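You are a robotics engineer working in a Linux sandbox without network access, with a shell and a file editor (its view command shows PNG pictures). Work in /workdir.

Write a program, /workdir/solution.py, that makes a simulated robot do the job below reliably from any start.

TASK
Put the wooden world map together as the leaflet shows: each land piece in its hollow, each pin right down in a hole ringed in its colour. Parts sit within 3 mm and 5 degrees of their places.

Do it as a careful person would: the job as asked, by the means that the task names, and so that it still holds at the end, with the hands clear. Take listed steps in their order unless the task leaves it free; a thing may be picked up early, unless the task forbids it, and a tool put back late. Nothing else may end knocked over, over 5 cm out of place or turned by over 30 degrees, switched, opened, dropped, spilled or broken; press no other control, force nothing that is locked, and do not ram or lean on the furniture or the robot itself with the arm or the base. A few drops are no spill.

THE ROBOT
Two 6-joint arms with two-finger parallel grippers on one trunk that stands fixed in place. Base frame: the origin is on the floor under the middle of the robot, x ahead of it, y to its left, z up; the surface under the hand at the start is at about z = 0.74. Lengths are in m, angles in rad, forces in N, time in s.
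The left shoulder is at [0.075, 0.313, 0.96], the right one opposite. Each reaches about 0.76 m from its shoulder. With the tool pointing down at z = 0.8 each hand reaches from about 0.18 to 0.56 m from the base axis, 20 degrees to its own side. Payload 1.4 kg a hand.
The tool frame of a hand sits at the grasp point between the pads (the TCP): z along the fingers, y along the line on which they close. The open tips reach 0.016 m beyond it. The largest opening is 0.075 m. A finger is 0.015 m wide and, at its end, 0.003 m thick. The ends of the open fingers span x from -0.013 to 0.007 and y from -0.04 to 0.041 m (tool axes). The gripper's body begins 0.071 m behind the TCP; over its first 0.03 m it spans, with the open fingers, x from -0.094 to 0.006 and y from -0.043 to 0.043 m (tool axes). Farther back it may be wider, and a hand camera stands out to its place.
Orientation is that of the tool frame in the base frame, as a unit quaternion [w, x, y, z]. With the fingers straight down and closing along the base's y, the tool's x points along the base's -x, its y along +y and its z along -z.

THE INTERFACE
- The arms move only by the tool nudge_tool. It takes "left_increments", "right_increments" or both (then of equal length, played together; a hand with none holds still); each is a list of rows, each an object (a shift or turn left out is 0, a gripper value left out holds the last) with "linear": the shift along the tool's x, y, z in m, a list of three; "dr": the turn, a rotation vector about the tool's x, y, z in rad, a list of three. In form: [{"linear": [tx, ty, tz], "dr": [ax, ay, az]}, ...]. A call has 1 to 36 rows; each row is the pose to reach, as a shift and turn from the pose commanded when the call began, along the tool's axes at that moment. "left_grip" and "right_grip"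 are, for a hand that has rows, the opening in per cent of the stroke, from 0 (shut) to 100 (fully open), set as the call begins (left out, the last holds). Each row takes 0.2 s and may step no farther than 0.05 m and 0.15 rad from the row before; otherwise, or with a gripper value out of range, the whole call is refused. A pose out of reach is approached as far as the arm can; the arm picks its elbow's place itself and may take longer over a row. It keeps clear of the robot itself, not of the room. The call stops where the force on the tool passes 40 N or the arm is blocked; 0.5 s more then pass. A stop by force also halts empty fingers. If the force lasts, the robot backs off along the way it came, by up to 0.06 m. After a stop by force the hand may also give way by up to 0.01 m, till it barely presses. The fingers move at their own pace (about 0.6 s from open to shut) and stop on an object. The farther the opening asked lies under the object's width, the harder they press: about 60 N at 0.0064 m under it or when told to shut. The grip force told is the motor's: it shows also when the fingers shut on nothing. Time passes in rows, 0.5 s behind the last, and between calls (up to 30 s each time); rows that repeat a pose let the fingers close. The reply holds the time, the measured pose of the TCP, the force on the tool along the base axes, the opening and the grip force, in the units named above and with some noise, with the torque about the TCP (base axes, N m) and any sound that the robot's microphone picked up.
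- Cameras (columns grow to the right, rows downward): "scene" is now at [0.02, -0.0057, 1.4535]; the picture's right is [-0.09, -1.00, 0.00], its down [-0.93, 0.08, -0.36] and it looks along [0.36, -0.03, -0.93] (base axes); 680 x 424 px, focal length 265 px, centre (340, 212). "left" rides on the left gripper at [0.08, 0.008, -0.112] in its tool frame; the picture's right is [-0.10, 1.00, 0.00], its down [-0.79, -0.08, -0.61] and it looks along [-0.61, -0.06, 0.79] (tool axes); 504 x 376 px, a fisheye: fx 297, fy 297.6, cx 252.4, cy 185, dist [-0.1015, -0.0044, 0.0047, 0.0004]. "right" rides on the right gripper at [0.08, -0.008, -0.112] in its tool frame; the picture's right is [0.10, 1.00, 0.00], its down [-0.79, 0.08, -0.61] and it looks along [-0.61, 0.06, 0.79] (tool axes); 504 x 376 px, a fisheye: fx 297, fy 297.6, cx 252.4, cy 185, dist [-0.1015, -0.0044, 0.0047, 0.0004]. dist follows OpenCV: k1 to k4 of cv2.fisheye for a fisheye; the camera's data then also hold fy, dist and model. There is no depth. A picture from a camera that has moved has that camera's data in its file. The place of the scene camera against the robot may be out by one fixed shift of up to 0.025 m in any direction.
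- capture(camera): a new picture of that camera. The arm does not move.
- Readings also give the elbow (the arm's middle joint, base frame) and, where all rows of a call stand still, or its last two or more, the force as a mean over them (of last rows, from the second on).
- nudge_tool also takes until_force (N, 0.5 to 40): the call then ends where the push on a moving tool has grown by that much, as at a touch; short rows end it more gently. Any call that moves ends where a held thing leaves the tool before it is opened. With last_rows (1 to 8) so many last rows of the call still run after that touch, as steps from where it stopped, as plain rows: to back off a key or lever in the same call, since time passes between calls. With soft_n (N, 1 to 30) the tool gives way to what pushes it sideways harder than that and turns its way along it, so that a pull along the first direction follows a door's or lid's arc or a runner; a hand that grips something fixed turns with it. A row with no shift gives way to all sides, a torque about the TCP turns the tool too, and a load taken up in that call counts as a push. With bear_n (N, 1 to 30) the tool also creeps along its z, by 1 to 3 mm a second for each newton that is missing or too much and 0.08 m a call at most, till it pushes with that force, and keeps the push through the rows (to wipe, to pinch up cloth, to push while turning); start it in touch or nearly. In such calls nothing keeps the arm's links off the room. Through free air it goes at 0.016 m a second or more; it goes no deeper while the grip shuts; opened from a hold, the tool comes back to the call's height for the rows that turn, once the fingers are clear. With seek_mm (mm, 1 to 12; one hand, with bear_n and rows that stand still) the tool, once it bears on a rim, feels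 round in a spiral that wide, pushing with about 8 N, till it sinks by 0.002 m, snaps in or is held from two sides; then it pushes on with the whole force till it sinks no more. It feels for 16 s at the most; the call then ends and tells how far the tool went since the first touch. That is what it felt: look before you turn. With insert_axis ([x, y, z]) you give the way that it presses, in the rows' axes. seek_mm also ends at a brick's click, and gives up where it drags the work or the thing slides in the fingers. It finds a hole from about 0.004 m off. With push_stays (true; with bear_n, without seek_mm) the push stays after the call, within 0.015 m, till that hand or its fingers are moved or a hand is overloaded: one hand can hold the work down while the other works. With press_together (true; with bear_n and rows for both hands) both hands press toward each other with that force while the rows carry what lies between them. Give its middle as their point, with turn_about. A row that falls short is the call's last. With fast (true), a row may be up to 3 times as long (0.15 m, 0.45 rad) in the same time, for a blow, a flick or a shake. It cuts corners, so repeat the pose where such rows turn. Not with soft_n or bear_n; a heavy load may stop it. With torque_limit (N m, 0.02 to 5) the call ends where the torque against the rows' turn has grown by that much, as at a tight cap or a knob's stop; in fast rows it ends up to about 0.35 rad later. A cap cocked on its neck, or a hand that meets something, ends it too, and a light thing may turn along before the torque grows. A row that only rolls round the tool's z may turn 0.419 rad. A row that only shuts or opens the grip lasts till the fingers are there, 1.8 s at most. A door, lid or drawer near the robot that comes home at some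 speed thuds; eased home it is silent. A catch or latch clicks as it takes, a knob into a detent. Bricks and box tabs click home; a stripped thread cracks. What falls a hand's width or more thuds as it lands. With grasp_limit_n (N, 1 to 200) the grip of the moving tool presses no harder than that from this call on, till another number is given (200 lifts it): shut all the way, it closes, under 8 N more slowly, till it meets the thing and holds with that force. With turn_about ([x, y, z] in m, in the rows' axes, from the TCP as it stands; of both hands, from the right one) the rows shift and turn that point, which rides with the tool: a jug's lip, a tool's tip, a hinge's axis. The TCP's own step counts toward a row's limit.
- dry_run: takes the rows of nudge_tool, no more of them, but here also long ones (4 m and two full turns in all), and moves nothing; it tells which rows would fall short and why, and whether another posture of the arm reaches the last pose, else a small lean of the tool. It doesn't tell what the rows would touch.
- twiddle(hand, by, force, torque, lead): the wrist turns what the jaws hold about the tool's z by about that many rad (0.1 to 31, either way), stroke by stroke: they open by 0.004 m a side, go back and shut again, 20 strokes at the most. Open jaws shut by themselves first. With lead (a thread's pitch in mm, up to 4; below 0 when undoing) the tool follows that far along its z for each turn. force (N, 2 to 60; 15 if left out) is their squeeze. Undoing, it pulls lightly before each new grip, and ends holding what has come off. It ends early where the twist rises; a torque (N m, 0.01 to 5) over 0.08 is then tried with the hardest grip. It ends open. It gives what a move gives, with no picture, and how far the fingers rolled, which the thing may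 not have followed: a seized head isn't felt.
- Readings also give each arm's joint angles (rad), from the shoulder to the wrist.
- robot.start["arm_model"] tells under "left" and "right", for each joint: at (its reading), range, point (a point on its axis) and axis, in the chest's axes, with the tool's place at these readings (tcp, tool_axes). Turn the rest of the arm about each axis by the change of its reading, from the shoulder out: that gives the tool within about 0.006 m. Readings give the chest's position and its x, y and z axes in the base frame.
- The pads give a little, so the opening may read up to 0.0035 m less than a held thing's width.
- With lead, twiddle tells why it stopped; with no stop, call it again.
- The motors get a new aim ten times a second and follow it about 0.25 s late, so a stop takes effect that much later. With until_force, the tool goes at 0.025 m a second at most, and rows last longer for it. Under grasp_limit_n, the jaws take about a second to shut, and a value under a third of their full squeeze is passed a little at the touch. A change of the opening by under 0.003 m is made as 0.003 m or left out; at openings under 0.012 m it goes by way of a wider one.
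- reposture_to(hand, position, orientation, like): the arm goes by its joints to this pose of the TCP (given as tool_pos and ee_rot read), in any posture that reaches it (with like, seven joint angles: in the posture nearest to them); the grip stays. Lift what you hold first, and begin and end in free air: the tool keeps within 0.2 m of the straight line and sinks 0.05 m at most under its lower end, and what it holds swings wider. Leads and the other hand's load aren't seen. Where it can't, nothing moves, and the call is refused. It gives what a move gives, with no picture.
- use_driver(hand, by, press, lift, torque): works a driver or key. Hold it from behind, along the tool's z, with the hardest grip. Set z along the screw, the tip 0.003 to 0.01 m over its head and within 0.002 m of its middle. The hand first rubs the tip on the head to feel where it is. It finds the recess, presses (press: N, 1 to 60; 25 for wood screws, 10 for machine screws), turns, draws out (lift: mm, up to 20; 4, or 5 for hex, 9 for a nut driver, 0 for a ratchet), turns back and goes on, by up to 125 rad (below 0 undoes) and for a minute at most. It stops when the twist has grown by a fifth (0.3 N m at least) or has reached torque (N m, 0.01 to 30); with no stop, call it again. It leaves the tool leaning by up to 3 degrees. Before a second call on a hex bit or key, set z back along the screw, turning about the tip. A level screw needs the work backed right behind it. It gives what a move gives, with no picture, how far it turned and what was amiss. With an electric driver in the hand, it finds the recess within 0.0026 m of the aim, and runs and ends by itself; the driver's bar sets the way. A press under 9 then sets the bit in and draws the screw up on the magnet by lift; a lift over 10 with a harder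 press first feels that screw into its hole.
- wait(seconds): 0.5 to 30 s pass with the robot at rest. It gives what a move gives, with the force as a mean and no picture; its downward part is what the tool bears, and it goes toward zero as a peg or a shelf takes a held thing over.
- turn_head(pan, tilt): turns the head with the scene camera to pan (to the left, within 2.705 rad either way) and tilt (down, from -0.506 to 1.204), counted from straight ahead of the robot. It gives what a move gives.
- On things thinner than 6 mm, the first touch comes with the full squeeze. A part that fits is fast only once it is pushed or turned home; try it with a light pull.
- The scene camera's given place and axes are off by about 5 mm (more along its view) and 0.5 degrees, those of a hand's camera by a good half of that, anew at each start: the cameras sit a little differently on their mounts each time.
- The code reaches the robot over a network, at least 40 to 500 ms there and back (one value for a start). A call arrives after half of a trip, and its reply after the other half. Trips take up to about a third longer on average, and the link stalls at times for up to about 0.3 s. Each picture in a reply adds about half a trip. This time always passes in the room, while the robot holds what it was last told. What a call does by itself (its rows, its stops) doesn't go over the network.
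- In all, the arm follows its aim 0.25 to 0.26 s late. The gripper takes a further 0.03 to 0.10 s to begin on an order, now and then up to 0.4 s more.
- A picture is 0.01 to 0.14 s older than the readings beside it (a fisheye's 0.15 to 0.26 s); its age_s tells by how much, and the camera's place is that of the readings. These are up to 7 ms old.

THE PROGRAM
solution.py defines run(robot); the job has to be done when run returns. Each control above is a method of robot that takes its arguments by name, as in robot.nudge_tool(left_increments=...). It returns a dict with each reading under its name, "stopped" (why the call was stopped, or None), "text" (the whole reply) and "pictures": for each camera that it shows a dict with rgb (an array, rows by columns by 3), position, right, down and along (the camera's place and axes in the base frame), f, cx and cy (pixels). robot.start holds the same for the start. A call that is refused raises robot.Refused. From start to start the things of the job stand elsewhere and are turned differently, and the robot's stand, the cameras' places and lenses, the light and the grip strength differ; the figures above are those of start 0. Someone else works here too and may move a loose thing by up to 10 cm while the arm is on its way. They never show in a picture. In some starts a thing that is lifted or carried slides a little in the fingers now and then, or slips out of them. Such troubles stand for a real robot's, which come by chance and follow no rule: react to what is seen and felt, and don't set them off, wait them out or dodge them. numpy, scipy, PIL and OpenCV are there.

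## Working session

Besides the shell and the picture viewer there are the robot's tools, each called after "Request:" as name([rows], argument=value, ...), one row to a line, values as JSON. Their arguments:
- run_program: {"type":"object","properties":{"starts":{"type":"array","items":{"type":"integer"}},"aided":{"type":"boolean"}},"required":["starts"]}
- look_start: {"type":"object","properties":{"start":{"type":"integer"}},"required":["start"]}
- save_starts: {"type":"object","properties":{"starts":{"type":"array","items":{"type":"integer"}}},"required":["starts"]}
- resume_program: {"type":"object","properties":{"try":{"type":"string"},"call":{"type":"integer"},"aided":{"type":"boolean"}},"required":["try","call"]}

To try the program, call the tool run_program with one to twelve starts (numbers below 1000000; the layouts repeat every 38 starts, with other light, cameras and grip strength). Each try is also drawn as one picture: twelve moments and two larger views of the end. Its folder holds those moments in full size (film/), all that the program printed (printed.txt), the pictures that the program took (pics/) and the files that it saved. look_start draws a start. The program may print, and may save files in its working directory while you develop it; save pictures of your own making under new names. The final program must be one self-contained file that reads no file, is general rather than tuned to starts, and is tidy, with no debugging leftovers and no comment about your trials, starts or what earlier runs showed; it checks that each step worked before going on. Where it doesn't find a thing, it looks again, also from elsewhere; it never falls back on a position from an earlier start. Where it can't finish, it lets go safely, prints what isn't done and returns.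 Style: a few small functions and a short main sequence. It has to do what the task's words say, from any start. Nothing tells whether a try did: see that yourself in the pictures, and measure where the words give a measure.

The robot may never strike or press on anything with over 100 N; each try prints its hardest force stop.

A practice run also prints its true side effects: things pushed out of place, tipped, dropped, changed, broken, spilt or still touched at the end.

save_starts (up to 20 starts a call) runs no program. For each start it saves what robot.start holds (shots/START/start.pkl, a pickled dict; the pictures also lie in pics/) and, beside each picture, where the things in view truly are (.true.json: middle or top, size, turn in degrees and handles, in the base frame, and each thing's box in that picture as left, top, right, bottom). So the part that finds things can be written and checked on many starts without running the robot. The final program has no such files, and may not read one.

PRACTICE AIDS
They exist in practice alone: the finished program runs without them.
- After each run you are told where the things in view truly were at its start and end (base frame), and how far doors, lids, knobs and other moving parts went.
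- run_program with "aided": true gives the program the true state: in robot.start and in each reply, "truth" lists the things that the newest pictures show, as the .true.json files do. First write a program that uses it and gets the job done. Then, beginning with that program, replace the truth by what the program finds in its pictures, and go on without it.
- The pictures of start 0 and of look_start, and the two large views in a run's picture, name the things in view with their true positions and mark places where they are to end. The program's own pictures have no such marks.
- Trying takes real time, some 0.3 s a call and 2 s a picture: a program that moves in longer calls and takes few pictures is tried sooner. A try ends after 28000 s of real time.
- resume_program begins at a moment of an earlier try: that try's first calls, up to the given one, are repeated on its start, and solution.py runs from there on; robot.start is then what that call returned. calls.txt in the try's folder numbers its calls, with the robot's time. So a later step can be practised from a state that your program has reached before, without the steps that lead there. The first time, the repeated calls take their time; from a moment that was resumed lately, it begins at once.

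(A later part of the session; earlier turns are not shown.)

```bash
cd /workdir && wc -l src/* && cat src/a_models.py src/b_vision.py | cut -c1-220
```

```text
  356 src/a_models.py
  170 src/b_vision.py
  115 src/c_find.py
  191 src/d_arm.py
  229 src/e_plan.py
  300 src/f_work.py
  331 src/g_job.py
 1692 total
"""Puts the wooden world map together: each land piece into its hollow, then each pin into a ring of its colour.

Poses are 4 x 4 matrices in the base frame. Lengths are in metres, except in the drawings, which are in millimetres.
"""
import contextlib
import itertools
import re

import cv2
import numpy as np
from scipy.optimize import least_squares
from scipy.spatial import KDTree
from scipy.spatial.transform import Rotation

TABLE = 0.74
BOARD_TOP, SEA_LAYER, HOLLOW_DEPTH, HOLLOW_PLAY = 0.018, 0.0045, 0.004, 0.00075
RING_RADIUS, KNOB_RADIUS, KNOB_HEIGHT = 0.0075, 0.007, 0.018
HEAD_RADIUS, HEAD_LENGTH, SHAFT_LENGTH, TOP_ROUNDING = 0.006, 0.018, 0.012, 0.0005
RIGHT_DOWN, PIN_PUSH, TIME_ALLOWED = 0.0014, 30.0, 3600

# The pieces in the leaflet's order, drawn on the board (x east, y north). A tint is log(red/green), log(blue/green).
PIECES = {
    'Greenland': dict(tint=(0.06, -0.13), outline=[
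        -75.4, 87.5, -70.0, 74.8, -59.5, 66.6, -53.1, 73.2, -29.9, 83.1, -31.8, 96.5, -34.0, 99.5, -75.8, 99.5,
        -90.3, 94.6, -90.3, 92.6]),
    'South America': dict(tint=(0.14, -0.33), holes=[('green', -75.35, -37.66)], outline=[
        -99.9, -8.6, -103.1, -28.3, -91.9, -48.3, -96.3, -92.3, -86.9, -99.2, -82.7, -81.9, -73.7, -75.9, -63.0, -60.1,
        -53.5, -51.1, -47.7, -29.2, -65.6, -19.3, -77.5, -7.9, -91.7, -2.2]),
    'North America': dict(tint=(0.35, -0.48), knob=(-127.59, 61.88),
                          holes=[('red', -140.37, 36.22), ('blue', -108.47, 34.79)], outline=[
        -198.7, 67.5, -199.0, 60.1, -185.5, 64.3, -167.5, 63.9, -154.6, 50.6, -154.0, 35.7, -139.6, 15.5, -129.3, 5.5,
        -107.8, -5.4, -105.7, -2.8, -109.4, 2.1, -109.5, 10.4, -119.0, 9.9, -119.9, 18.8, -108.1, 21.8, -103.1, 20.4,
        -87.7, 43.7, -72.9, 55.0, -82.8, 67.6, -97.9, 70.1, -105.1, 58.8, -115.9, 65.3, -104.1, 78.4, -119.1, 84.9,
        -158.0, 82.1, -191.4, 83.4, -205.7, 75.7]),
    'Australia': dict(tint=(0.33, -0.41), holes=[('blue', 151.09, -54.98)], outline=[
        127.9, -71.0, 146.5, -68.9, 157.9, -77.0, 170.6, -75.8, 175.4, -57.5, 161.7, -35.2, 156.9, -36.4, 145.3, -36.1,
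        125.5, -52.5]),
    'Europe': dict(tint=(0.14, -0.30), holes=[('red', 36.7, 59.53)], outline=[
        -16.2, 38.3, -2.2, 39.5, 2.9, 41.7, 19.1, 33.1, 27.0, 38.5, 50.1, 42.8, 62.3, 54.9, 63.3, 79.4, 42.3, 78.0,
        25.9, 83.5, 9.1, 79.1, -1.6, 65.8, 2.9, 61.7, 2.7, 59.4, -11.4, 50.4, -11.7, 44.8, -18.8, 42.1]),
    'Africa': dict(tint=(0.28, -0.52), knob=(9.3, 4.19), holes=[('yellow', 23.68, -43.65)], outline=[
        -26.8, 14.9, -27.6, 0.5, -16.9, -14.9, 2.1, -16.6, 7.2, -29.2, 6.3, -47.0, 16.2, -72.0, 32.2, -60.5,
        40.9, -42.7, 40.2, -27.7, 53.7, -4.4, 43.9, -1.0, 31.4, 24.9, 15.8, 25.8, 4.7, 34.1, -14.3, 32.6]),
    'Asia': dict(tint=(0.39, -0.47), knob=(103.92, 59.52),
                 holes=[('yellow', 83.78, 20.13), ('green', 122.89, 25.86)], outline=[
        49.7, 1.5, 66.5, 13.7, 76.9, 9.2, 82.2, -5.5, 100.1, 9.5, 110.6, -12.9, 122.1, -3.4, 120.6, 6.4, 124.5, 8.9,
        137.4, 22.4, 137.9, 32.2, 144.2, 32.1, 146.1, 36.5, 158.9, 48.8, 161.0, 62.3, 173.7, 63.7, 178.6, 54.4,
        186.8, 65.7, 203.8, 70.7, 205.9, 80.9, 127.3, 86.9, 115.6, 93.6, 81.0, 86.3, 69.1, 78.9, 66.5, 51.2,
        53.2, 38.1, 32.5, 33.4]),
}
HOLDER = dict(tint=(0.26, -0.40), thick=0.018, outline=[-72, -34, 72, -34, 72, 34, -72, 34],
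              holes=[(None, x, y) for x in (-54, -18, 18, 54) for y in (-18, 18)])
BOARD_RIM = [-225, -120, 225, -120, 225, 120, -225, 120]
PIN_TINTS = {'yellow': (0.2, -1.2), 'green': (-0.45, -0.6), 'blue': (-0.33, 0.5), 'red': (1.2, -0.3)}

# The change of red, green and blue that is expected when going outward across an edge.
OFF_WOOD, ONTO_WOOD, DARKER = (-1, 0, 0.85), (1, 0, -0.75), (-0.3, -0.3, -0.3)
OFF_RING = {'red': (-0.3, 1, 0.6), 'blue': (1, 0.3, -1), 'green': (1, -0.5, 0.3), 'yellow': (-0.2, -0.8, 1)}
OFF_PIN = {'red': (-0.7, 1, 0.3), 'blue': (0.7, 0.4, -1), 'green': (0.7, -1, 0.5), 'yellow': (-0.4, -0.6, 1)}

# A finger's outline as its camera sees it, in the tool frame; y counts outward from the pad.
FINGER = np.array([[7.4, 17.4, -35.1], [7.3, 7.5, -11.0], [7.2, 2.2, 19.1], [4.9, 0.1, 16.7], [-6.6, -0.3, 13.6],
                   [-42.9, 1.8, -27.1]]) / 1000
TIP, PAD_HALF, STROKE = 0.016, 0.0065, 0.075
BASE_PLATE = np.array([[-0.1, -0.44], [0.165, -0.44], [0.165, 0.44], [-0.1, 0.44]])
PLATE_UNDERSIDE, PLATE_TOP = 0.785, 0.86
ARM_FOOT = np.array([0.06, 0.3, 0.96])
FLIP = np.diag([-1.0, 1.0, -1.0, 1.0])


class Setback(Exception):
    """A step didn't work; the part has to be looked for and taken up anew."""


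# ---------------------------------------------------------------- geometry

def shift(x=0.0, y=0.0, z=0.0):
    x, y, z = np.broadcast_arrays(x, y, z)
    pose = np.tile(np.eye(4), x.shape + (1, 1))
    pose[..., :3, 3] = np.stack([x, y, z], -1)
    return pose


def turn(axis, angle):
    pose = np.tile(np.eye(4), np.shape(angle) + (1, 1))
    i, j = ('xyz'.index(axis) + 1) % 3, ('xyz'.index(axis) + 2) % 3
    pose[..., i, i] = pose[..., j, j] = np.cos(angle)
    pose[..., j, i], pose[..., i, j] = np.sin(angle), -np.sin(angle)
    return pose


def from_twist(twist):
    pose = shift(*twist[:3])
    pose[:3, :3] = Rotation.from_rotvec(twist[3:]).as_matrix()
    return pose


def to_twist(pose):
    return np.concatenate([pose[..., :3, 3], Rotation.from_matrix(pose[..., :3, :3]).as_rotvec()], -1)


def apply(pose, points):
    return points @ np.swapaxes(pose[..., :3, :3], -1, -2) + pose[..., None, :3, 3]


def heading(pose):
    return np.arctan2(pose[1, 0], pose[0, 0])


def levelled(pose, z=TABLE):
    return shift(*pose[:2, 3], z) @ turn('z', heading(pose))


def at_height(points, z):
    return np.column_stack([points, np.broadcast_to(z, len(points))])


def norm(vectors):
    return np.linalg.norm(vectors, axis=-1)


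inv = np.linalg.inv


def inside(polygon, points):
    a, b = polygon, np.roll(polygon, -1, 0)
    x, y = points[:, :1], points[:, 1:2]
    crossing = a[:, 0] + (y - a[:, 1]) * (b[:, 0] - a[:, 0]) / (b[:, 1] - a[:, 1] + 1e-12)
    return (((a[:, 1] > y) != (b[:, 1] > y)) & (crossing > x)).sum(1) % 2 == 1


def along(corners, step, margin, closed=True):
    """Points along a polygon's sides, kept off its corners, with the sides' directions."""
    points, directions = [], []
    for a, b in zip(corners, np.roll(corners, -1, 0) if closed else corners[1:]):
        length = norm(b - a)
        count = max(1, int((length - 2 * margin) / step) + 1)
        points.append((a + b) / 2 + np.outer(np.arange(count) - (count - 1) / 2, b - a) * step / length)
        directions.append(np.tile((b - a) / length, (count, 1)))
    return np.vstack(points), np.vstack(directions)


def outward(directions):
    return np.column_stack([directions[:, 1], -directions[:, 0]])


def widened(polygon, by):
    sides = np.roll(polygon, -1, 0) - polygon
    after = outward(sides / norm(sides)[:, None])
    before = np.roll(after, 1, 0)
    return polygon + by * (after + before) / np.maximum(1 + (after * before).sum(1), 0.5)[:, None]


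def filled(polygon, step=0.002):
    grid = np.mgrid[tuple(slice(a, b, step) for a, b in zip(polygon.min(0), polygon.max(0)))].reshape(2, -1).T
    return np.vstack([grid[inside(polygon, grid)], along(polygon, step, 0)[0]])


def rectangle(near, far, half_width):
    return np.array([[near, -half_width], [far, -half_width], [far, half_width], [near, half_width]])


def circle(count=32):
    """Points of the unit circle and the directions in which it runs there."""
    angles = np.arange(count) * 2 * np.pi / count
    return np.column_stack([np.cos(angles), np.sin(angles)]), np.column_stack([-np.sin(angles), np.cos(angles)])


def cylinder(radius, bottom, top):
    return np.vstack([at_height(filled(radius * circle(12)[0]), z) for z in np.linspace(bottom, top, 6)])


def edge(points, directions, change, keep=slice(None)):
    """Rows of an edge model: a point, the edge's direction (anticlockwise as seen) and the change of colour."""
    directions = directions if directions.shape[1] == 3 else at_height(directions, 0)
    return np.column_stack([points, directions, np.tile(change, (len(points), 1))])[keep]


def carried(edges, pose):
    return np.column_stack([apply(pose, edges[:, :3]), edges[:, 3:6] @ pose[:3, :3].T, edges[:, 6:]])


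def pointing_down(direction, lean):
    """The tool's attitude with its fingers down, leaning toward the given compass direction."""
    return turn('z', direction) @ turn('y', -np.asarray(lean)) @ FLIP


# ---------------------------------------------------------------- the things on the table

class Thing:
    """Something with a pose, which it keeps relative to whatever it is in: a place, a part or a hand."""

    def __init__(self, name, pose=None, within=None):
        self.name, self.offset, self.within = name, pose, within

    @property
    def pose(self):
        if self.within is None:
            return self.offset
        return None if self.within.pose is None else self.within.pose @ self.offset

    def put(self, pose, within=None):
        self.offset, self.within = pose if within is None else inv(within.pose) @ pose, within

    def is_in(self, other):
        return self is other or isinstance(self.within, Thing) and self.within.is_in(other) or self.within is other


class Place(Thing):
    """Where a part may be put: a hollow, a hole or a spot on the bare table."""

    def __init__(self, name, pose, within=None, depth=0.0, colour=None):
        super().__init__(name, pose, within)
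        self.depth, self.colour = depth, colour
        self.cloud = cylinder(RING_RADIUS + 0.001, 0, 0)


class Slab(Thing):
    """A flat wooden part: a land piece or the pin holder. Its frame is in the middle of its underside."""

    def __init__(self, name, outline, tint, holes=(), knob=None, thick=0.014, board=None):
        super().__init__(name)
        outline = np.reshape(outline, (-1, 2)) / 1000
        middle = (outline.min(0) + outline.max(0)) / 2
        self.thick, self.outline = thick, outline - middle
        self.tints = [tint] + [PIN_TINTS[colour] for colour in PIN_TINTS if any(hole[0] in (colour, None) for hole in holes)]
        self.holes = [Place('hole in ' + name, shift(*np.array([x, y]) / 1000 - middle, thick), self, SHAFT_LENGTH, colour)
                      for colour, x, y in holes]
        self.knob = None if knob is None else np.array(knob) / 1000 - middle
        self.hollow = Place('hollow', shift(*middle, BOARD_TOP - HOLLOW_DEPTH), board, HOLLOW_DEPTH)
        self.cloud = np.vstack([at_height(filled(self.outline), z) for z in (0, thick / 2, thick)])
        if knob is not None:
            self.cloud = np.vstack([self.cloud, cylinder(KNOB_RADIUS, thick, thick + KNOB_HEIGHT) + [*self.knob, 0]])
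        self.border = along(widened(self.outline, -0.00013), 0.0015, 0.001)
        self.under_top, self.marks = shift(z=-thick), at_height(self.outline, 0)

    def edges(self, eye, foot=True):
        points, directions = self.border
        out = outward(directions)
        facing = ((eye[:2] - points) * out).sum(1)
        side = facing * self.thick / norm(eye - at_height(points, 0)) ** 2 > 0.01
        beside = points + (eye[:2] - points) * (np.sign(facing) * self.thick / eye[2])[:, None]
        clear = ~inside(self.outline, beside + 0.002 * out) & ~inside(self.outline, (points + beside) / 2 + 0.001 * out)
        rows = [edge(at_height(points, self.thick), directions, OFF_WOOD, (facing < 0) & clear),
                edge(at_height(points, 0.0007), directions, OFF_WOOD, side & clear & foot),
                edge(at_height(points, self.thick), directions, DARKER, side)]
        ring, around = circle(24)
        rows += [edge(apply(hole.offset, at_height(RING_RADIUS * ring, 0)), around, OFF_RING[hole.colour])
                 for hole in self.holes if hole.colour]
        rows = np.vstack(rows)
        for z in np.linspace(0, KNOB_HEIGHT, 3) + self.thick if self.knob is not None else ():
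            sight = rows[:, :2] + (eye[:2] - rows[:, :2]) * ((z - rows[:, 2]) / (eye[2] - rows[:, 2]))[:, None]
            rows = rows[norm(sight - self.knob) > KNOB_RADIUS + 0.0025]
        return rows


class Pin(Thing):
    """A map pin. Its frame is under its head, with z toward the head's top. Its outline is that of a lying head."""

    thick, outline = HEAD_RADIUS, rectangle(-HEAD_LENGTH / 2, HEAD_LENGTH / 2, HEAD_RADIUS)
    under_top = turn('y', np.pi / 2) @ shift(z=-HEAD_LENGTH / 2)
    marks = np.array([[0, 0, -SHAFT_LENGTH]])

    def __init__(self, colour):
        super().__init__(colour + ' pin')
        self.colour, self.tints = colour, [PIN_TINTS[colour]]
        self.cloud = np.vstack([cylinder(HEAD_RADIUS, 0, HEAD_LENGTH), cylinder(0.002, -SHAFT_LENGTH, 0)])

    def edges(self, eye, foot=True):
        ring, around = circle(56)
        radius, rounding = 0.00565, 0.0005
        near = ring @ eye[:2] - radius
        rows = []
        for z, way in ((HEAD_LENGTH - rounding, 1), (rounding, -1))[:1 + foot]:
            end_seen = way * (eye[2] - z) > 0
            shown = (near if not end_seen else -near) > 0.2 * norm(eye[:2])
            rows.append(edge(at_height(radius * ring, z), around * (way if end_seen else -way), OFF_PIN[self.colour], shown))
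        across = np.array([-eye[1], eye[0]]) / norm(eye[:2])
        heights = np.linspace(0.002 if foot else 0.008, HEAD_LENGTH - 0.002, 14)
        for way in (1, -1):
            rows.append(edge(at_height(np.tile(way * radius * across, (14, 1)), heights),
                             np.tile([0, 0, way], (14, 1)), OFF_PIN[self.colour]))
        return np.vstack(rows)


class Board(Thing):
    """The board with its hollows and their pieces. Its frame is in the middle of its underside."""

    def __init__(self):
        super().__init__('board')
        self.pieces = [Slab(name, board=self, **drawing) for name, drawing in PIECES.items()]
        self.outline = np.reshape(BOARD_RIM, (-1, 2)) / 1000
        self.hollows = {piece: widened(piece.outline, HOLLOW_PLAY) + piece.hollow.offset[:2, 3] for piece in self.pieces}
        self.cloud = at_height(filled(self.outline), BOARD_TOP)

    def edges(self, eye, foot=True):
        points, directions = along(self.outline, 0.004, 0.003)
        facing = ((eye[:2] - points) * outward(directions)).sum(1)
        rows = [edge(at_height(points, BOARD_TOP - SEA_LAYER * (facing > 0)), directions, ONTO_WOOD,
                     (facing < -0.01) | (facing > 0.04))]
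        for piece, hollow in self.hollows.items():
            if piece.within is piece.hollow:
                seat = piece.hollow.offset @ piece.offset
                rows.append(carried(piece.edges(apply(inv(seat), eye[None])[0], foot=False)[::3], seat))
                continue
            points, directions = along(hollow, 0.002, 0.0012)
            out = outward(directions)
            far = ((eye[:2] - points) * out).sum(1) < 0
            beside = points + (eye[:2] - points) * (np.where(far, 1, -1) * HOLLOW_DEPTH / (eye[2] - BOARD_TOP))[:, None]
            clear = inside(hollow, beside - 0.001 * out) & inside(hollow, beside - 0.003 * out)
            rows.append(edge(at_height(points, BOARD_TOP - SEA_LAYER * far), directions, OFF_WOOD, clear))
        return np.vstack(rows)


class Leaflet(Thing):
    """The standing leaflet as an obstacle. Its frame is at its foot, with x toward its back."""

    FACE = np.array([[0, -0.21, 0], [0.1406, -0.21, 0.265], [0.1406, 0.21, 0.265], [0, 0.21, 0]])

    def __init__(self):
        super().__init__('leaflet')
        ground = filled(rectangle(-0.006, 0.2, 0.212))
        self.cloud = at_height(ground, np.minimum(2 * (ground[:, 0] + 0.008), 0.28))

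    def edges(self, eye, foot=True):
        return edge(*along(self.FACE, 0.005, 0.005), DARKER)


def misfit(part, pose):
    """How far the part's marks lie from where they would be at the given pose, along the base's axes."""
    return apply(part.pose, part.marks) - apply(pose, part.marks)


def apparent(off, ray):
    """A misfit less most of its share along the line of sight, of which a picture tells least."""
    return off - 0.65 * ray * (off.mean(0) @ ray) / (ray @ ray)


def sits_in(part, place):
    return part.within is place and part.offset[2, 3] < RIGHT_DOWN


def settled(part):
    """The pose of a part in its place without the noise of measuring: level, and right down unless it stands proud."""
    x, y = (0, 0) if isinstance(part, Pin) else part.offset[:2, 3]
    z = 0 if sits_in(part, part.within) else part.offset[2, 3]
    return part.within.pose @ shift(x, y, z) @ turn('z', heading(part.offset))


def finger_edges(opening):
    rows = []
    for side in (1, -1):
        points, directions = along(FINGER * [1, side, 1] + [0, side * opening / 2, 0], 0.003, 0.0015, closed=False)
        rows.append(edge(points, side * directions, (0.4, 0.4, 0.4)))
    return np.vstack(rows)


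# ---------------------------------------------------------------- seeing

WIDE_SEARCH = 10, 8, 6, 4, 3, 2, 2


class View:
    """A picture, the pose of its camera, and the pixels that are hidden by the hand or lie outside the lens."""

    def __init__(self, picture, pose=None):
        self.rgb = cv2.GaussianBlur(np.asarray(picture['rgb'], np.float32), (0, 0), 0.7)
        self.focal = np.array([picture['f'], picture.get('fy', picture['f'])])
        self.centre = np.array([picture['cx'], picture['cy']])
        self.fisheye = picture.get('dist')
        if pose is None:
            pose = shift(*picture['position'])
            axes = np.transpose([picture[axis] for axis in ('right', 'down', 'along')])
            pose[:3, :3] = Rotation.from_matrix(axes).as_matrix()
        self.pose, self.grey = pose, None
        self.blind = np.pad(np.zeros(np.array(self.rgb.shape[:2]) - 8, np.uint8), 4, constant_values=1)

    def project(self, points):
        local = (points - self.pose[:3, 3]) @ self.pose[:3, :3]
        radius = norm(local[..., :2]) + 1e-9
        if self.fisheye is None:
            reach = radius / np.maximum(local[..., 2], 1e-3)
        else:
            angle = np.arctan2(radius, local[..., 2])
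            reach = angle * np.polyval([*self.fisheye[::-1], 1], angle ** 2)
        return local[..., :2] * (reach / radius)[..., None] * self.focal + self.centre

    def sample(self, image, pixels):
        pixels = np.clip(pixels, -5, 2000).astype(np.float32)
        return cv2.remap(image, pixels[..., 0], pixels[..., 1], cv2.INTER_LINEAR, borderMode=cv2.BORDER_REPLICATE)

    def cover_hand(self, tool, opening):
        rows, columns = np.indices(self.blind.shape)
        self.blind[(rows > self.centre[1] + 75) | (np.hypot(columns - self.centre[0], rows - self.centre[1]) > 262)] = 1
        outline = np.vstack([[0.0074, 0.028, -0.06], FINGER, [-0.07, 0.003, -0.055]])
        for side in (1, -1):
            points = along(outline * [1, side, 1] + [0, side * opening / 2, 0], 0.002, 0, closed=False)[0]
            corners = [np.int32(self.project(apply(tool, points)).round())]
            cv2.fillPoly(self.blind, corners, 1)
            cv2.polylines(self.blind, corners, True, 1, 7)

    def hidden_by(self, things):
        """The blind pixels together with those that the given things cover."""
        cover = np.zeros_like(self.blind)
        for thing in things:
            pixels = np.clip(self.project(apply(thing.pose, thing.cloud)), 0, np.array(cover.shape[::-1]) - 1)
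            cover[tuple(np.int32(pixels.round()).T[::-1])] = 1
        size = 3 if self.fisheye is None else 9
        return self.blind | cv2.dilate(cover, cv2.getStructuringElement(cv2.MORPH_ELLIPSE, (size, size)))

    def find_edges(self, pixels, normals, changes, span):
        """How far along each normal the expected change of colour lies, and how strong it is."""
        steps = np.arange(-span - 1, span + 1.1, 0.5)
        lines = pixels[:, None] + steps[:, None] * normals[:, None]
        profile = sum(self.sample(self.rgb, lines + k * outward(normals)[:, None]) for k in (-1, 0, 1)) / 3
        score = np.einsum('nsc,nc->ns', profile[:, 2:] - profile[:, :-2], changes) / (profile.mean((1, 2))[:, None] + 10)
        before, here, after = score[:, :-2], score[:, 1:-1], score[:, 2:]
        peaks = np.where((here >= before) & (here >= after), here, 0)
        best = np.arange(len(pixels)), np.argmax(peaks * np.exp(-0.5 * (steps[2:-2] / span) ** 2), 1)
        between = (before - after)[best] / ((before - 2 * here + after)[best] - 1e-9)
        return steps[2:-2][best[1]] + np.clip(between / 4, -0.25, 0.25), peaks[best]

    def fit(self, edges, pose, spread, spans=(6, 4, 3, 2, 2), hide=(), **options):
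        """Moves a pose until a model's edges lie on the picture's; gives it and the share of the edges found.

        The spread tells how far the pose may be off, along and about its own axes. A seventh figure is the number of
        pixels by which the whole outline may look too wide: the size of a small thing doesn't tell its distance.
        """
        blind, start, share = self.hidden_by(hide), pose, 0.0
        firmness = np.diag((2.0 / np.asarray(spread)) ** 2)
        for span in spans:
            rows = edges(apply(inv(pose), self.pose[None, :3, 3])[0], **options)
            rows = rows[self.sample(blind, self.project(apply(pose, rows[:, :3]))[None])[0] == 0] if len(rows) else rows
            if len(rows) < 10:
                return start, 0.0
            points = rows[:, :3]
            pixels = self.project(apply(pose, points))
            slopes = np.stack([self.project(apply(pose, points + 1e-5 * axis)) - pixels for axis in np.eye(3)], -1) / 1e-5
            normals = -outward(np.einsum('nij,nj->ni', slopes, rows[:, 3:6]))
            normals /= norm(normals)[:, None] + 1e-9
            pull = np.einsum('ni,nij->nj', normals, slopes)
            pull = np.column_stack([pull, np.cross(points, pull), np.ones(len(pull))])[:, :len(spread)]
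            offsets, strength = self.find_edges(pixels, normals, rows[:, 6:], span)
            miss, moved = offsets / 2, np.append(to_twist(inv(start) @ pose), 0)[:len(spread)]
            for _ in range(5):
                weights = np.clip(strength / 0.03 - 0.7, 0, 1) / (1 + (miss / (span / 6 + 0.2)) ** 2) * 16
                step = np.linalg.solve(pull.T @ (pull * weights[:, None]) + firmness,
                                       pull.T @ (weights * offsets) - firmness @ moved)
                miss = offsets - pull @ step
            pose = pose @ from_twist(step[:6])
            share = np.mean((strength > 0.025) & (abs(miss) < 1))
        return pose, share

    def flatten(self, middle, reach, z, cell, hide=()):
        """The picture redrawn on the level plane at height z: the cells' places, colours and whether they are seen."""
        xs, ys = (np.arange(c - r, c + r, cell) for c, r in zip(middle, np.broadcast_to(reach, 2)))
        places = np.stack([*np.meshgrid(xs, ys), np.full((len(ys), len(xs)), z)], -1)
        pixels = self.project(places)
        return places, self.sample(self.rgb, pixels), self.sample(self.hidden_by(hide), pixels) == 0

    def table_grey(self, hide=()):
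        _, colours, seen = self.flatten((0.45, 0), (0.2, 0.6), TABLE, 0.01, hide)
        return np.median(colours[seen & (np.ptp(colours, axis=-1) < 0.3 * colours.mean(-1))], 0)

    def tints(self, colours):
        logs = np.log(colours / self.grey + 0.02)
        return np.clip(logs[..., ::2] - logs[..., 1:2], -1.45, 1.45)

    def likeness(self, colours, tints):
        """From 1 for colours that have one of the tints to -1 for those far from all of them."""
        misses = norm(self.tints(colours)[..., None, :] - tints) / norm(np.array(tints))
        return np.clip((0.47 - misses.min(-1)) / 0.2, -1, 1)

    def matches(self, part, middle, reach, level, count, hide=()):
        """The poses at which a part, lying at the given level, best matches the picture; each with its score."""
        size = norm(part.outline).max()
        cell = np.sqrt(size) * (0.012 if self.fisheye is None else 0.008)
        places, colours, seen = self.flatten(middle, np.add(reach, size), level + part.thick, cell, hide)
        likeness, found = seen * self.likeness(colours, part.tints), []
        layers = [(widened(part.outline, 0.008), -1), (part.outline, 1)]
        for score, pose in best_matches(places, likeness, layers, np.radians(np.arange(0, 360, 8)), count):
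            near = (likeness > 0) & (norm(places - pose[:3, 3]) < size)
            tint = self.tints(colours[near][inside(part.outline, apply(inv(pose), places[near])[:, :2])])
            if len(tint):
                miss = norm(np.median(tint, 0) - part.tints[0]) / max(norm(np.array(part.tints[0])), 0.5)
                found.append((score - 0.8 * miss, pose @ part.under_top))
        return sorted(found, key=lambda match: -match[0])

    def shows_colour(self, pin, pose):
        """Whether the pin's colour shows where its head would be at this pose."""
        pixels = self.project(apply(pose, cylinder(0.004, 0.003, HEAD_LENGTH - 0.002)))[None]
        seen = self.sample(self.blind, pixels) == 0
        return seen.any() and np.mean(self.likeness(self.sample(self.rgb, pixels)[seen], pin.tints) > 0) > 0.75

    def streak(self, pin_pose):
        """How plainly a thin streak shows where a pin with this pose would have its shaft."""
        across = np.cross(pin_pose[:3, 2], self.pose[:3, 3] - pin_pose[:3, 3])
        shaft = apply(pin_pose, np.outer(np.linspace(-0.004, -0.01, 7), [0, 0, 1]))
        pixels = self.project(shaft[:, None] + np.outer([-0.0037, -0.001, 0, 0.001, 0.0037], across / norm(across)))
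        colours = np.log(self.sample(self.rgb, pixels) + 5)
        middle, flanks = colours[:, 1:4], colours[:, ::4]
        beyond = np.maximum(middle - flanks.max(1, keepdims=True), flanks.min(1, keepdims=True) - middle)
        return np.maximum(beyond, 0).max(1).mean() if not self.sample(self.blind, pixels).any() else np.nan


def best_matches(places, likeness, layers, directions, count):
    """The level poses at which a drawing, given as polygons with their values, best matches a map of likeness."""
    cell = places[0, 1, 0] - places[0, 0, 0]
    half = int(norm(layers[0][0]).max() / cell) + 2
    padded = np.pad(np.float32(likeness), half)
    scores = []
    for direction in directions:
        drawing = np.zeros((2 * half + 1,) * 2, np.float32)
        for polygon, value in layers:
            corners = polygon @ turn('z', direction)[:2, :2].T / cell + half
            cv2.fillPoly(drawing, [np.int32(corners * 16)], value, shift=4)
        drawing /= 2 * np.where(drawing > 0, (drawing > 0).sum(), (drawing < 0).sum())
        scores.append(cv2.matchTemplate(padded, drawing, cv2.TM_CCORR))
    scores, found = np.array(scores), []
    for _ in range(count):
        k, i, j = np.unravel_index(scores.argmax(), scores.shape)
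        found.append((scores[k, i, j], shift(*places[i, j]) @ turn('z', directions[k])))
        alike = np.cos(np.asarray(directions) - directions[k]) > 0.8
        scores[np.ix_(alike, *(abs(np.arange(n) - c) < 0.7 * half for n, c in zip(scores.shape[1:], (i, j))))] = -1
    return found
```

```bash
cd /workdir && cat src/c_find.py src/d_arm.py
```

```text
def in_reach(pose):
    return norm(abs(pose[:2, 3]) - ARM_FOOT[:2]) < 0.78


def find_board(view, board, middle, reach, directions, tilt):
    places, colours, seen = view.flatten(middle, reach + np.array([0.16, 0.26]), TABLE + BOARD_TOP, 0.003)
    warmth = (colours[..., 0] - colours[..., 2]) / (colours.sum(-1) + 20)
    layers = [(widened(board.outline, 0.02), -1), (board.outline, 1), *((hollow, -1) for hollow in board.hollows.values())]
    spans = (5, 4, 3, 2, 2) if view.fisheye is None else (16, 12, 8, 6, 4, 3, 2, 2)
    best = 0.6, None
    for _, pose in best_matches(places, seen * np.clip((-0.07 - warmth) / 0.05, -1, 1), layers, directions, 3):
        pose, share = view.fit(board.edges, pose @ shift(z=-BOARD_TOP), [0.03] * 3 + [tilt, tilt, 0.1], spans)
        best = max(best, (share, pose), key=lambda entry: entry[0])
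    if best[0] < 0.85: note('board share %.2f' % best[0])
    return best[1]


def find_leaflet(view, leaflet, board):
    """The leaflet's pose, from the white strip along its foot."""
    places, colours, seen = view.flatten((0.62, 0), (0.3, 0.58), TABLE, 0.003, [board])
    white = np.where(seen, np.clip(((colours / view.grey).min(-1) - 1.3) / 0.15, -1, 1), -1)
    layers = [(rectangle(-0.02, 0.04, 0.24), -1), (rectangle(0, 0.04, 0.213), 1)]
    score, pose = best_matches(places, white, layers, np.radians(np.arange(-45, 46, 1.5)), 1)[0]
    if score < 0.5:
        raise Setback('the leaflet is not to be seen')
    return view.fit(leaflet.edges, pose, [0.01, 0.01, 1e-5, 1e-5, 1e-5, 0.03])[0]


def share_out(view, slabs, hide):
    """Gives each slab its best match in a picture of the whole table, the surest first and no two on one spot."""
    matches = [(score, pose, slab) for slab in slabs for score, pose in view.matches(slab, (0.45, 0), (0.33, 0.75), TABLE, 40, hide)
               if score > 0.3 and in_reach(pose)]
    found = {}
    for _, pose, slab in sorted(matches, key=lambda match: -match[0]):
        overlaps = [inside(widened(other.outline, 0.003), apply(inv(found[other]) @ pose, slab.cloud[::5])).mean() for other in found]
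        if slab not in found and max(overlaps, default=0) < 0.15:
            found[slab] = pose
    return found


def expectation(thing):
    """Where a thing is expected, how far it may be from there along and about its axes, and the search's spans."""
    if isinstance(thing, Board):
        return levelled(thing.pose), [0.004] * 3 + [0.01] * 3, WIDE_SEARCH
    if isinstance(thing, Pin):
        if isinstance(thing.within, Place):
            return settled(thing), [0.0005] * 3 + [0.005] * 3 + [3], WIDE_SEARCH[3:]
        if thing.within is not None:
            return thing.pose, [0.0007, 0.0007, 0.0012] + [0.005] * 3 + [3], WIDE_SEARCH[2:]
        return thing.pose, [0.0001, 0.01, 0.01, 0.15, 0.002, 0.002, 3], WIDE_SEARCH
    if isinstance(thing.within, Place):
        return settled(thing), [0.0006, 0.0006, 0.0003, 0.003, 0.003, 0.01], WIDE_SEARCH[3:]
    if thing.within is not None:
        return thing.pose, [0.002] * 3 + [0.02] * 3, WIDE_SEARCH[2:]
    return thing.pose, [0.005] * 3 + [0.012, 0.012, 0.05], WIDE_SEARCH


def fit_near(view, thing, pose, spread, spans, hide=()):
    """A thing's pose near the expected one, and the share of its edges found. One on the table may be farther off."""
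    best = view.fit(thing.edges, pose, spread, spans, hide, foot=thing.within is None or is_held_pin(thing))
    if thing.within is None and best[1] < 0.8:
        fits = [view.fit(thing.edges, shift(*aside) @ pose, spread, spans, hide) for aside in 0.01 * circle(6)[0]]
        best = max([best] + [fit for fit in fits if fit[1] > 0.75], key=lambda fit: fit[1])
    note('  refresh %s %.2f' % (thing.name, best[1]), to_twist(inv(thing.pose) @ best[0]) * 1000, '' if best[1] > 0.55 else 'LOW')
    return best


def is_held_pin(thing):
    return isinstance(thing, Pin) and isinstance(thing.within, Arm)


def find_pin(view, pin, pose, spread, spans):
    """The pose of a pin that is about where it is expected, else None. In the holder's loose holes it may lean."""
    leaning = [0.002, 0.002, 0.002, 0.25, 0.25, 0.005, 3], WIDE_SEARCH
    for search in [(spread, spans)] + [leaning] * (isinstance(pin.within, Place) and pin.within.colour is None):
        found, share = fit_near(view, pin, pose, *search)
        if share > 0.3 if is_held_pin(pin) else share > 0.55 and view.shows_colour(pin, found):
            return found
    return None


def gap_below(part, pose, heights):
    """How far a part with this pose would float above the ground."""
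    cloud = apply(pose, part.cloud)
    ground = heights[map_cells(cloud)]
    return cloud[:, 2].min() - np.median(ground) if isinstance(part, Pin) else np.percentile(cloud[:, 2] - ground, 6)


def find_loose(view, part, point, grounds, hide):
    """The pose of a part that lies near a point, on any of the given height maps; None if it isn't to be seen."""
    is_pin, best = isinstance(part, Pin), (0.65, None)
    around = grounds[0][map_cells(point + at_height(filled(rectangle(-0.11, 0.11, 0.11), 0.01), 0))]
    for level in [TABLE] + [TABLE + BOARD_TOP + 0.003] * bool((around > TABLE + 0.015).any()):
        tilt, loose = (0.008, 0.003) if level == TABLE else (0.15, 0.008)
        spread = [loose, 0.005, 0.005, 0.2, 0.005, 0.005, 0.3] if is_pin else [0.006, 0.006, loose, tilt, tilt, 0.1]
        for score, pose in view.matches(part, point[:2], 0.11, level, 6, hide):
            if score < 0.3:
                break
            pose, share = view.fit(part.edges, pose, spread, (8, 6, 4, 3, 2, 2))
            gap = min((gap_below(part, pose, heights) for heights in grounds), key=abs)
            if share > 0.5: note('  candidate %s level %.3f score %.2f share %.2f gap %.1f' % (part.name, level, score, share, gap * 1000), pose[:3, 3] * 1000)
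            if share > best[0] + 0.1 * (level > TABLE and best[1] is not None) and abs(gap) < 0.011:
                best = share, shift(z=-gap) @ pose
    return right_way_round(view, best[1]) if is_pin and best[1] is not None else best[1]


def right_way_round(view, pose):
    """The pose of a lying pin with its shaft at the end where it shows; None if the picture doesn't tell."""
    ends = [pose, pose @ shift(z=HEAD_LENGTH) @ turn('x', np.pi)]
    streaks = [view.streak(end) for end in ends]
    note('  streaks', np.array(streaks) * 100)
    return ends[np.argmax(streaks)] if np.max(streaks) > 2 * np.min(streaks) + 0.015 else None


# ---------------------------------------------------------------- the arms

JOINT_LOW = np.array([-2.4, -1.2, 0.36, -1.5, -1.5, -2.03])
JOINT_HIGH = np.array([2.4, 2.0, 3.0, 1.51, 1.5, 2.03])
STIFFNESS, LONGEST_LEAD, LOW_LIFT = np.array([80, 80, 80, 10, 10, 10]), 0.21, 0.02
UPPER_ARM, FOREARM, ELBOW_SET = 0.264, np.hypot(0.245, 0.06), np.arctan2(0.06, 0.245)
HAND = FLIP @ shift(0.044, 0, 0.1663)


def forward(base, joints):
    """The tool's pose for the joints: waist, shoulder, elbow, wrist pitch, wrist side and roll."""
    waist, shoulder, elbow, pitch, side, roll = np.moveaxis(joints, -1, 0)
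    return (base @ turn('z', waist) @ shift(0.02) @ turn('y', shoulder) @ shift(z=UPPER_ARM)
            @ turn('y', elbow - np.pi / 2) @ shift(0.245, 0, 0.06) @ turn('y', pitch - np.pi / 2) @ shift(z=-0.074)
            @ turn('x', side) @ turn('z', roll) @ HAND)


def backward(base, tool):
    """The joints for a pose of the tool; beyond its reach the arm is given as stretched."""
    wrist = inv(base) @ tool @ inv(HAND)
    waist = np.arctan2(wrist[..., 1, 3], wrist[..., 0, 3])
    wrist = turn('z', -waist) @ wrist
    tilt = np.arctan2(wrist[..., 0, 2], wrist[..., 2, 2])
    out, up = wrist[..., 0, 3] - 0.02 + 0.074 * np.sin(tilt), wrist[..., 2, 3] + 0.074 * np.cos(tilt)
    bend = np.arccos(np.clip((out ** 2 + up ** 2 - UPPER_ARM ** 2 - FOREARM ** 2) / (2 * UPPER_ARM * FOREARM), -1, 0.995))
    shoulder = np.arctan2(out, up) - np.arctan2(FOREARM * np.sin(bend), UPPER_ARM + FOREARM * np.cos(bend))
    return np.stack([waist, shoulder, bend + ELBOW_SET, tilt + np.pi - shoulder - bend - ELBOW_SET,
                     -np.arcsin(np.clip(wrist[..., 1, 2], -1, 1)), np.arctan2(wrist[..., 1, 0], wrist[..., 1, 1])], -1)


def within_limits(path):
    return np.clip(np.reshape(path, (-1, 6)), JOINT_LOW - 0.02, JOINT_HIGH + 0.02)


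def joint_error(joints, slack):
    """How far the true joints lie from their readings: six offsets, and four that grow with the arm's weight."""
    _, shoulder, elbow, pitch, side, _ = np.moveaxis(joints, -1, 0)
    hand = np.sin(shoulder + elbow + pitch)
    forearm = np.sin(shoulder + elbow - ELBOW_SET) + 0.4 * hand
    weight = [0 * hand, 0.8 * np.sin(shoulder) + 0.5 * forearm, forearm, hand * np.cos(side), -np.sin(side), 0 * hand]
    return slack[:6] + np.stack(weight, -1) * [0, *slack[6:10], 0]


class Arm:
    """One arm with its gripper and camera. Joints are as the motors read them; tool poses are the true ones."""

    def __init__(self, robot, name, side):
        self.robot, self.name, self.side, self.base = robot, name, side, shift(*ARM_FOOT * [1, side, 1])
        self.slack = np.zeros(10)
        self.take(robot.start)
        self.aim, self.adrift = self.joints, False
        self.mount = inv(forward(self.base, self.joints)) @ View(robot.start['pictures'][name]).pose
        self.grey = None

    def take(self, reply):
        position, orientation, like = (reply[self.name + key] for key in ('_tool_pos', '_ee_rot', '_joint angles'))
        pose = shift(*position)
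        pose[:3, :3] = Rotation.from_quat(np.roll(orientation, -1)).as_matrix()
        self.readings = dict(position=position, orientation=orientation, like=like)
        self.joints, self.opening, self.time = backward(self.base, pose), reply[self.name + '_width'], reply['time_s']

    def tool_at(self, joints):
        return forward(self.base, joints + joint_error(joints, self.slack))

    def joints_for(self, tool):
        true = backward(self.base, tool)
        return true - joint_error(true - joint_error(true, self.slack), self.slack)

    @property
    def tool(self):
        return self.tool_at(self.joints)

    pose = tool

    def rows(self, path):
        """As many of a list of joint aims as go into one call, as its rows."""
        twists = to_twist(inv(forward(self.base, self.aim)) @ forward(self.base, path[:36]))
        twists = itertools.takewhile(lambda twist: norm(twist[3:]) < 2.5, twists)
        return [dict(linear=twist[:3].tolist(), dr=twist[3:].tolist()) for twist in twists]

    def play(self, path, opening=None):
        """Runs through a list of joint aims, one to a row, as far as they are in reach."""
        grip = {} if opening is None else {self.name + '_grip': float(np.clip(100 * opening / STROKE, 0, 100))}
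        path = within_limits(path)
        while len(path):
            rows = self.rows(path)
            try:
                reply = self.robot.nudge_tool(**{self.name + '_increments': rows}, **grip)
            except self.robot.Refused as refusal:
                raise Setback('a move of the %s arm was refused: %s' % (self.name, refusal))
            self.take(reply)
            short = re.search(r'out of reach.*?row (\d+)', reply['text'])
            self.aim, path = (path[int(short[1]) - 1], []) if short else (path[len(rows) - 1], path[len(rows):])
            self.adrift |= bool(short or reply['stopped'])
            if short: note('SHORT', short[0])
            if reply['stopped']:
                self.aim = self.joints
                raise Setback('the %s arm stopped: %s' % (self.name, reply['stopped']))

    def can_play(self, path):
        return 'every row is in reach' in self.robot.dry_run(**{self.name + '_increments': self.rows(within_limits(path))})['text']

    def settle(self):
        """Makes the pose that the arm has its aim, so that the robot's command and this record of it agree again."""
        self.aim, self.adrift = self.joints, False
        with contextlib.suppress(self.robot.Refused):
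            self.take(self.robot.reposture_to(hand=self.name, **self.readings))

    def between(self, start, goal, step):
        """Joint aims from start to goal that move the tool by no more than a step each."""
        poses = forward(self.base, np.linspace(start, goal, 21))
        twists = to_twist(inv(poses[:-1]) @ poses[1:])
        count = int(20 * max(norm(twists[:, :3]).max() / step, norm(twists[:, 3:]).max() / 0.13)) + 1
        return np.linspace(start, goal, count + 1)[1:]

    def go(self, goals, step, opening=None):
        path = [self.aim]
        for goal in goals:
            path += [*self.between(path[-1], goal, step), goal]
        self.play(path[1:], opening)

    def follow(self, corners, step, opening=None):
        """Goes through free air, where the arm must end near its aim; if it doesn't, it starts afresh from there."""
        self.go(corners, step, opening)
        off = norm(to_twist(inv(self.tool) @ self.tool_at(within_limits(corners)[-1])) * [1, 1, 1, 0.35, 0.35, 0.35])
        if self.adrift or off > 0.011:
            note('RESYNC %.1f' % (off * 1000), self.adrift)
            self.settle()
            self.go(corners[-2 if off > 0.04 else -1:], step, opening)

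    def reach(self, tool, within):
        """Moves straight to a pose and corrects for the soft joints until the readings are near enough."""
        goal = self.joints_for(tool)
        self.go([goal], 0.012)
        for _ in range(3):
            if norm((self.tool[:3, 3] - tool[:3, 3]) * [1, 1, 0.7]) > within:
                self.play([goal + np.clip(self.aim - goal + 0.7 * (goal - self.joints), -0.025, 0.025)] * 2)

    def rise(self, height, aside=(0, 0)):
        low = min(height / 2, LOW_LIFT)
        way = np.array([[0, 0, 0], [0, 0, 0.4 * low], [0, 0, low], [*aside, low], [*aside, height]])
        self.follow(self.joints_for(shift(*way.T) @ self.tool), 0.01)

    def touch_down(self, tool):
        """Goes down past a pose, step by step, until the hand or its load stands on something; then eases off."""
        for depth in (0.005, 0.01, 0.015):
            self.go([self.joints_for(shift(z=-depth) @ tool)], 0.007)
            if (self.tool - tool)[2, 3] + depth > 0.005:
                break
        self.play([self.joints] * 2)

    def lead(self, point, forces):
        """How far each soft joint has to be aimed beyond its place to exert each of the forces at a point."""
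        levers = (apply(self.tool_at(self.joints + 1e-4 * np.eye(6)) @ inv(self.tool), point[None])[:, 0] - point) / 1e-4
        beyond = np.array(forces) @ levers.T / STIFFNESS
        return beyond * LONGEST_LEAD / max(norm(beyond @ levers).max(), LONGEST_LEAD)

    def push(self, point, way, forces):
        """Moves down a short way, exerts the forces in turn as far as the arm's reach allows, and eases off again."""
        down, leads = self.joints_for(shift(z=-way) @ self.tool), self.lead(point, forces)
        steps = [0.008, 0.012] + [0.03] * len(forces)
        for share in (1, 0.85, 0.7, 0.55, 0.4):
            corners = [self.aim, down, *down + share * leads, down + leads[-1] / 6]
            path = np.vstack([self.between(*leg) for leg in zip(corners, corners[1:], steps)])
            if self.can_play(path):
                break
        with contextlib.suppress(Setback):
            self.play(path)
            note('PUSHED', share, (self.aim - self.joints) * 1000, force(self), len(path))
            self.go([self.joints], 0.006)

    def grip(self, opening):
        self.play([self.aim] * 4, opening)

    def look(self):
        view = View(self.robot.capture(camera=self.name)['pictures'][self.name], self.tool @ self.mount)
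        view.cover_hand(self.tool, self.opening)
        view.grey = self.grey
        return view

    def find_mount(self, rgb):
        """Learns from the fingers' outlines in a picture where the camera truly sits on the hand."""
        view = View(dict(self.robot.start['pictures'][self.name], rgb=rgb), self.mount)
        fits = [view.fit(lambda eye: finger_edges(self.opening), shift(x, y, -0.7 * x), [0.01] * 3 + [0.004] * 3, (8, 6, 4, 3, 2))
                for x, y in itertools.product((0, -0.005, 0.005), repeat=2)]
        tool, share = max(fits, key=lambda fit: fit[1])
        note('mount', self.name, share, to_twist(tool) * 1000)
        if share > 0.7:
            self.mount = inv(tool) @ self.mount
```

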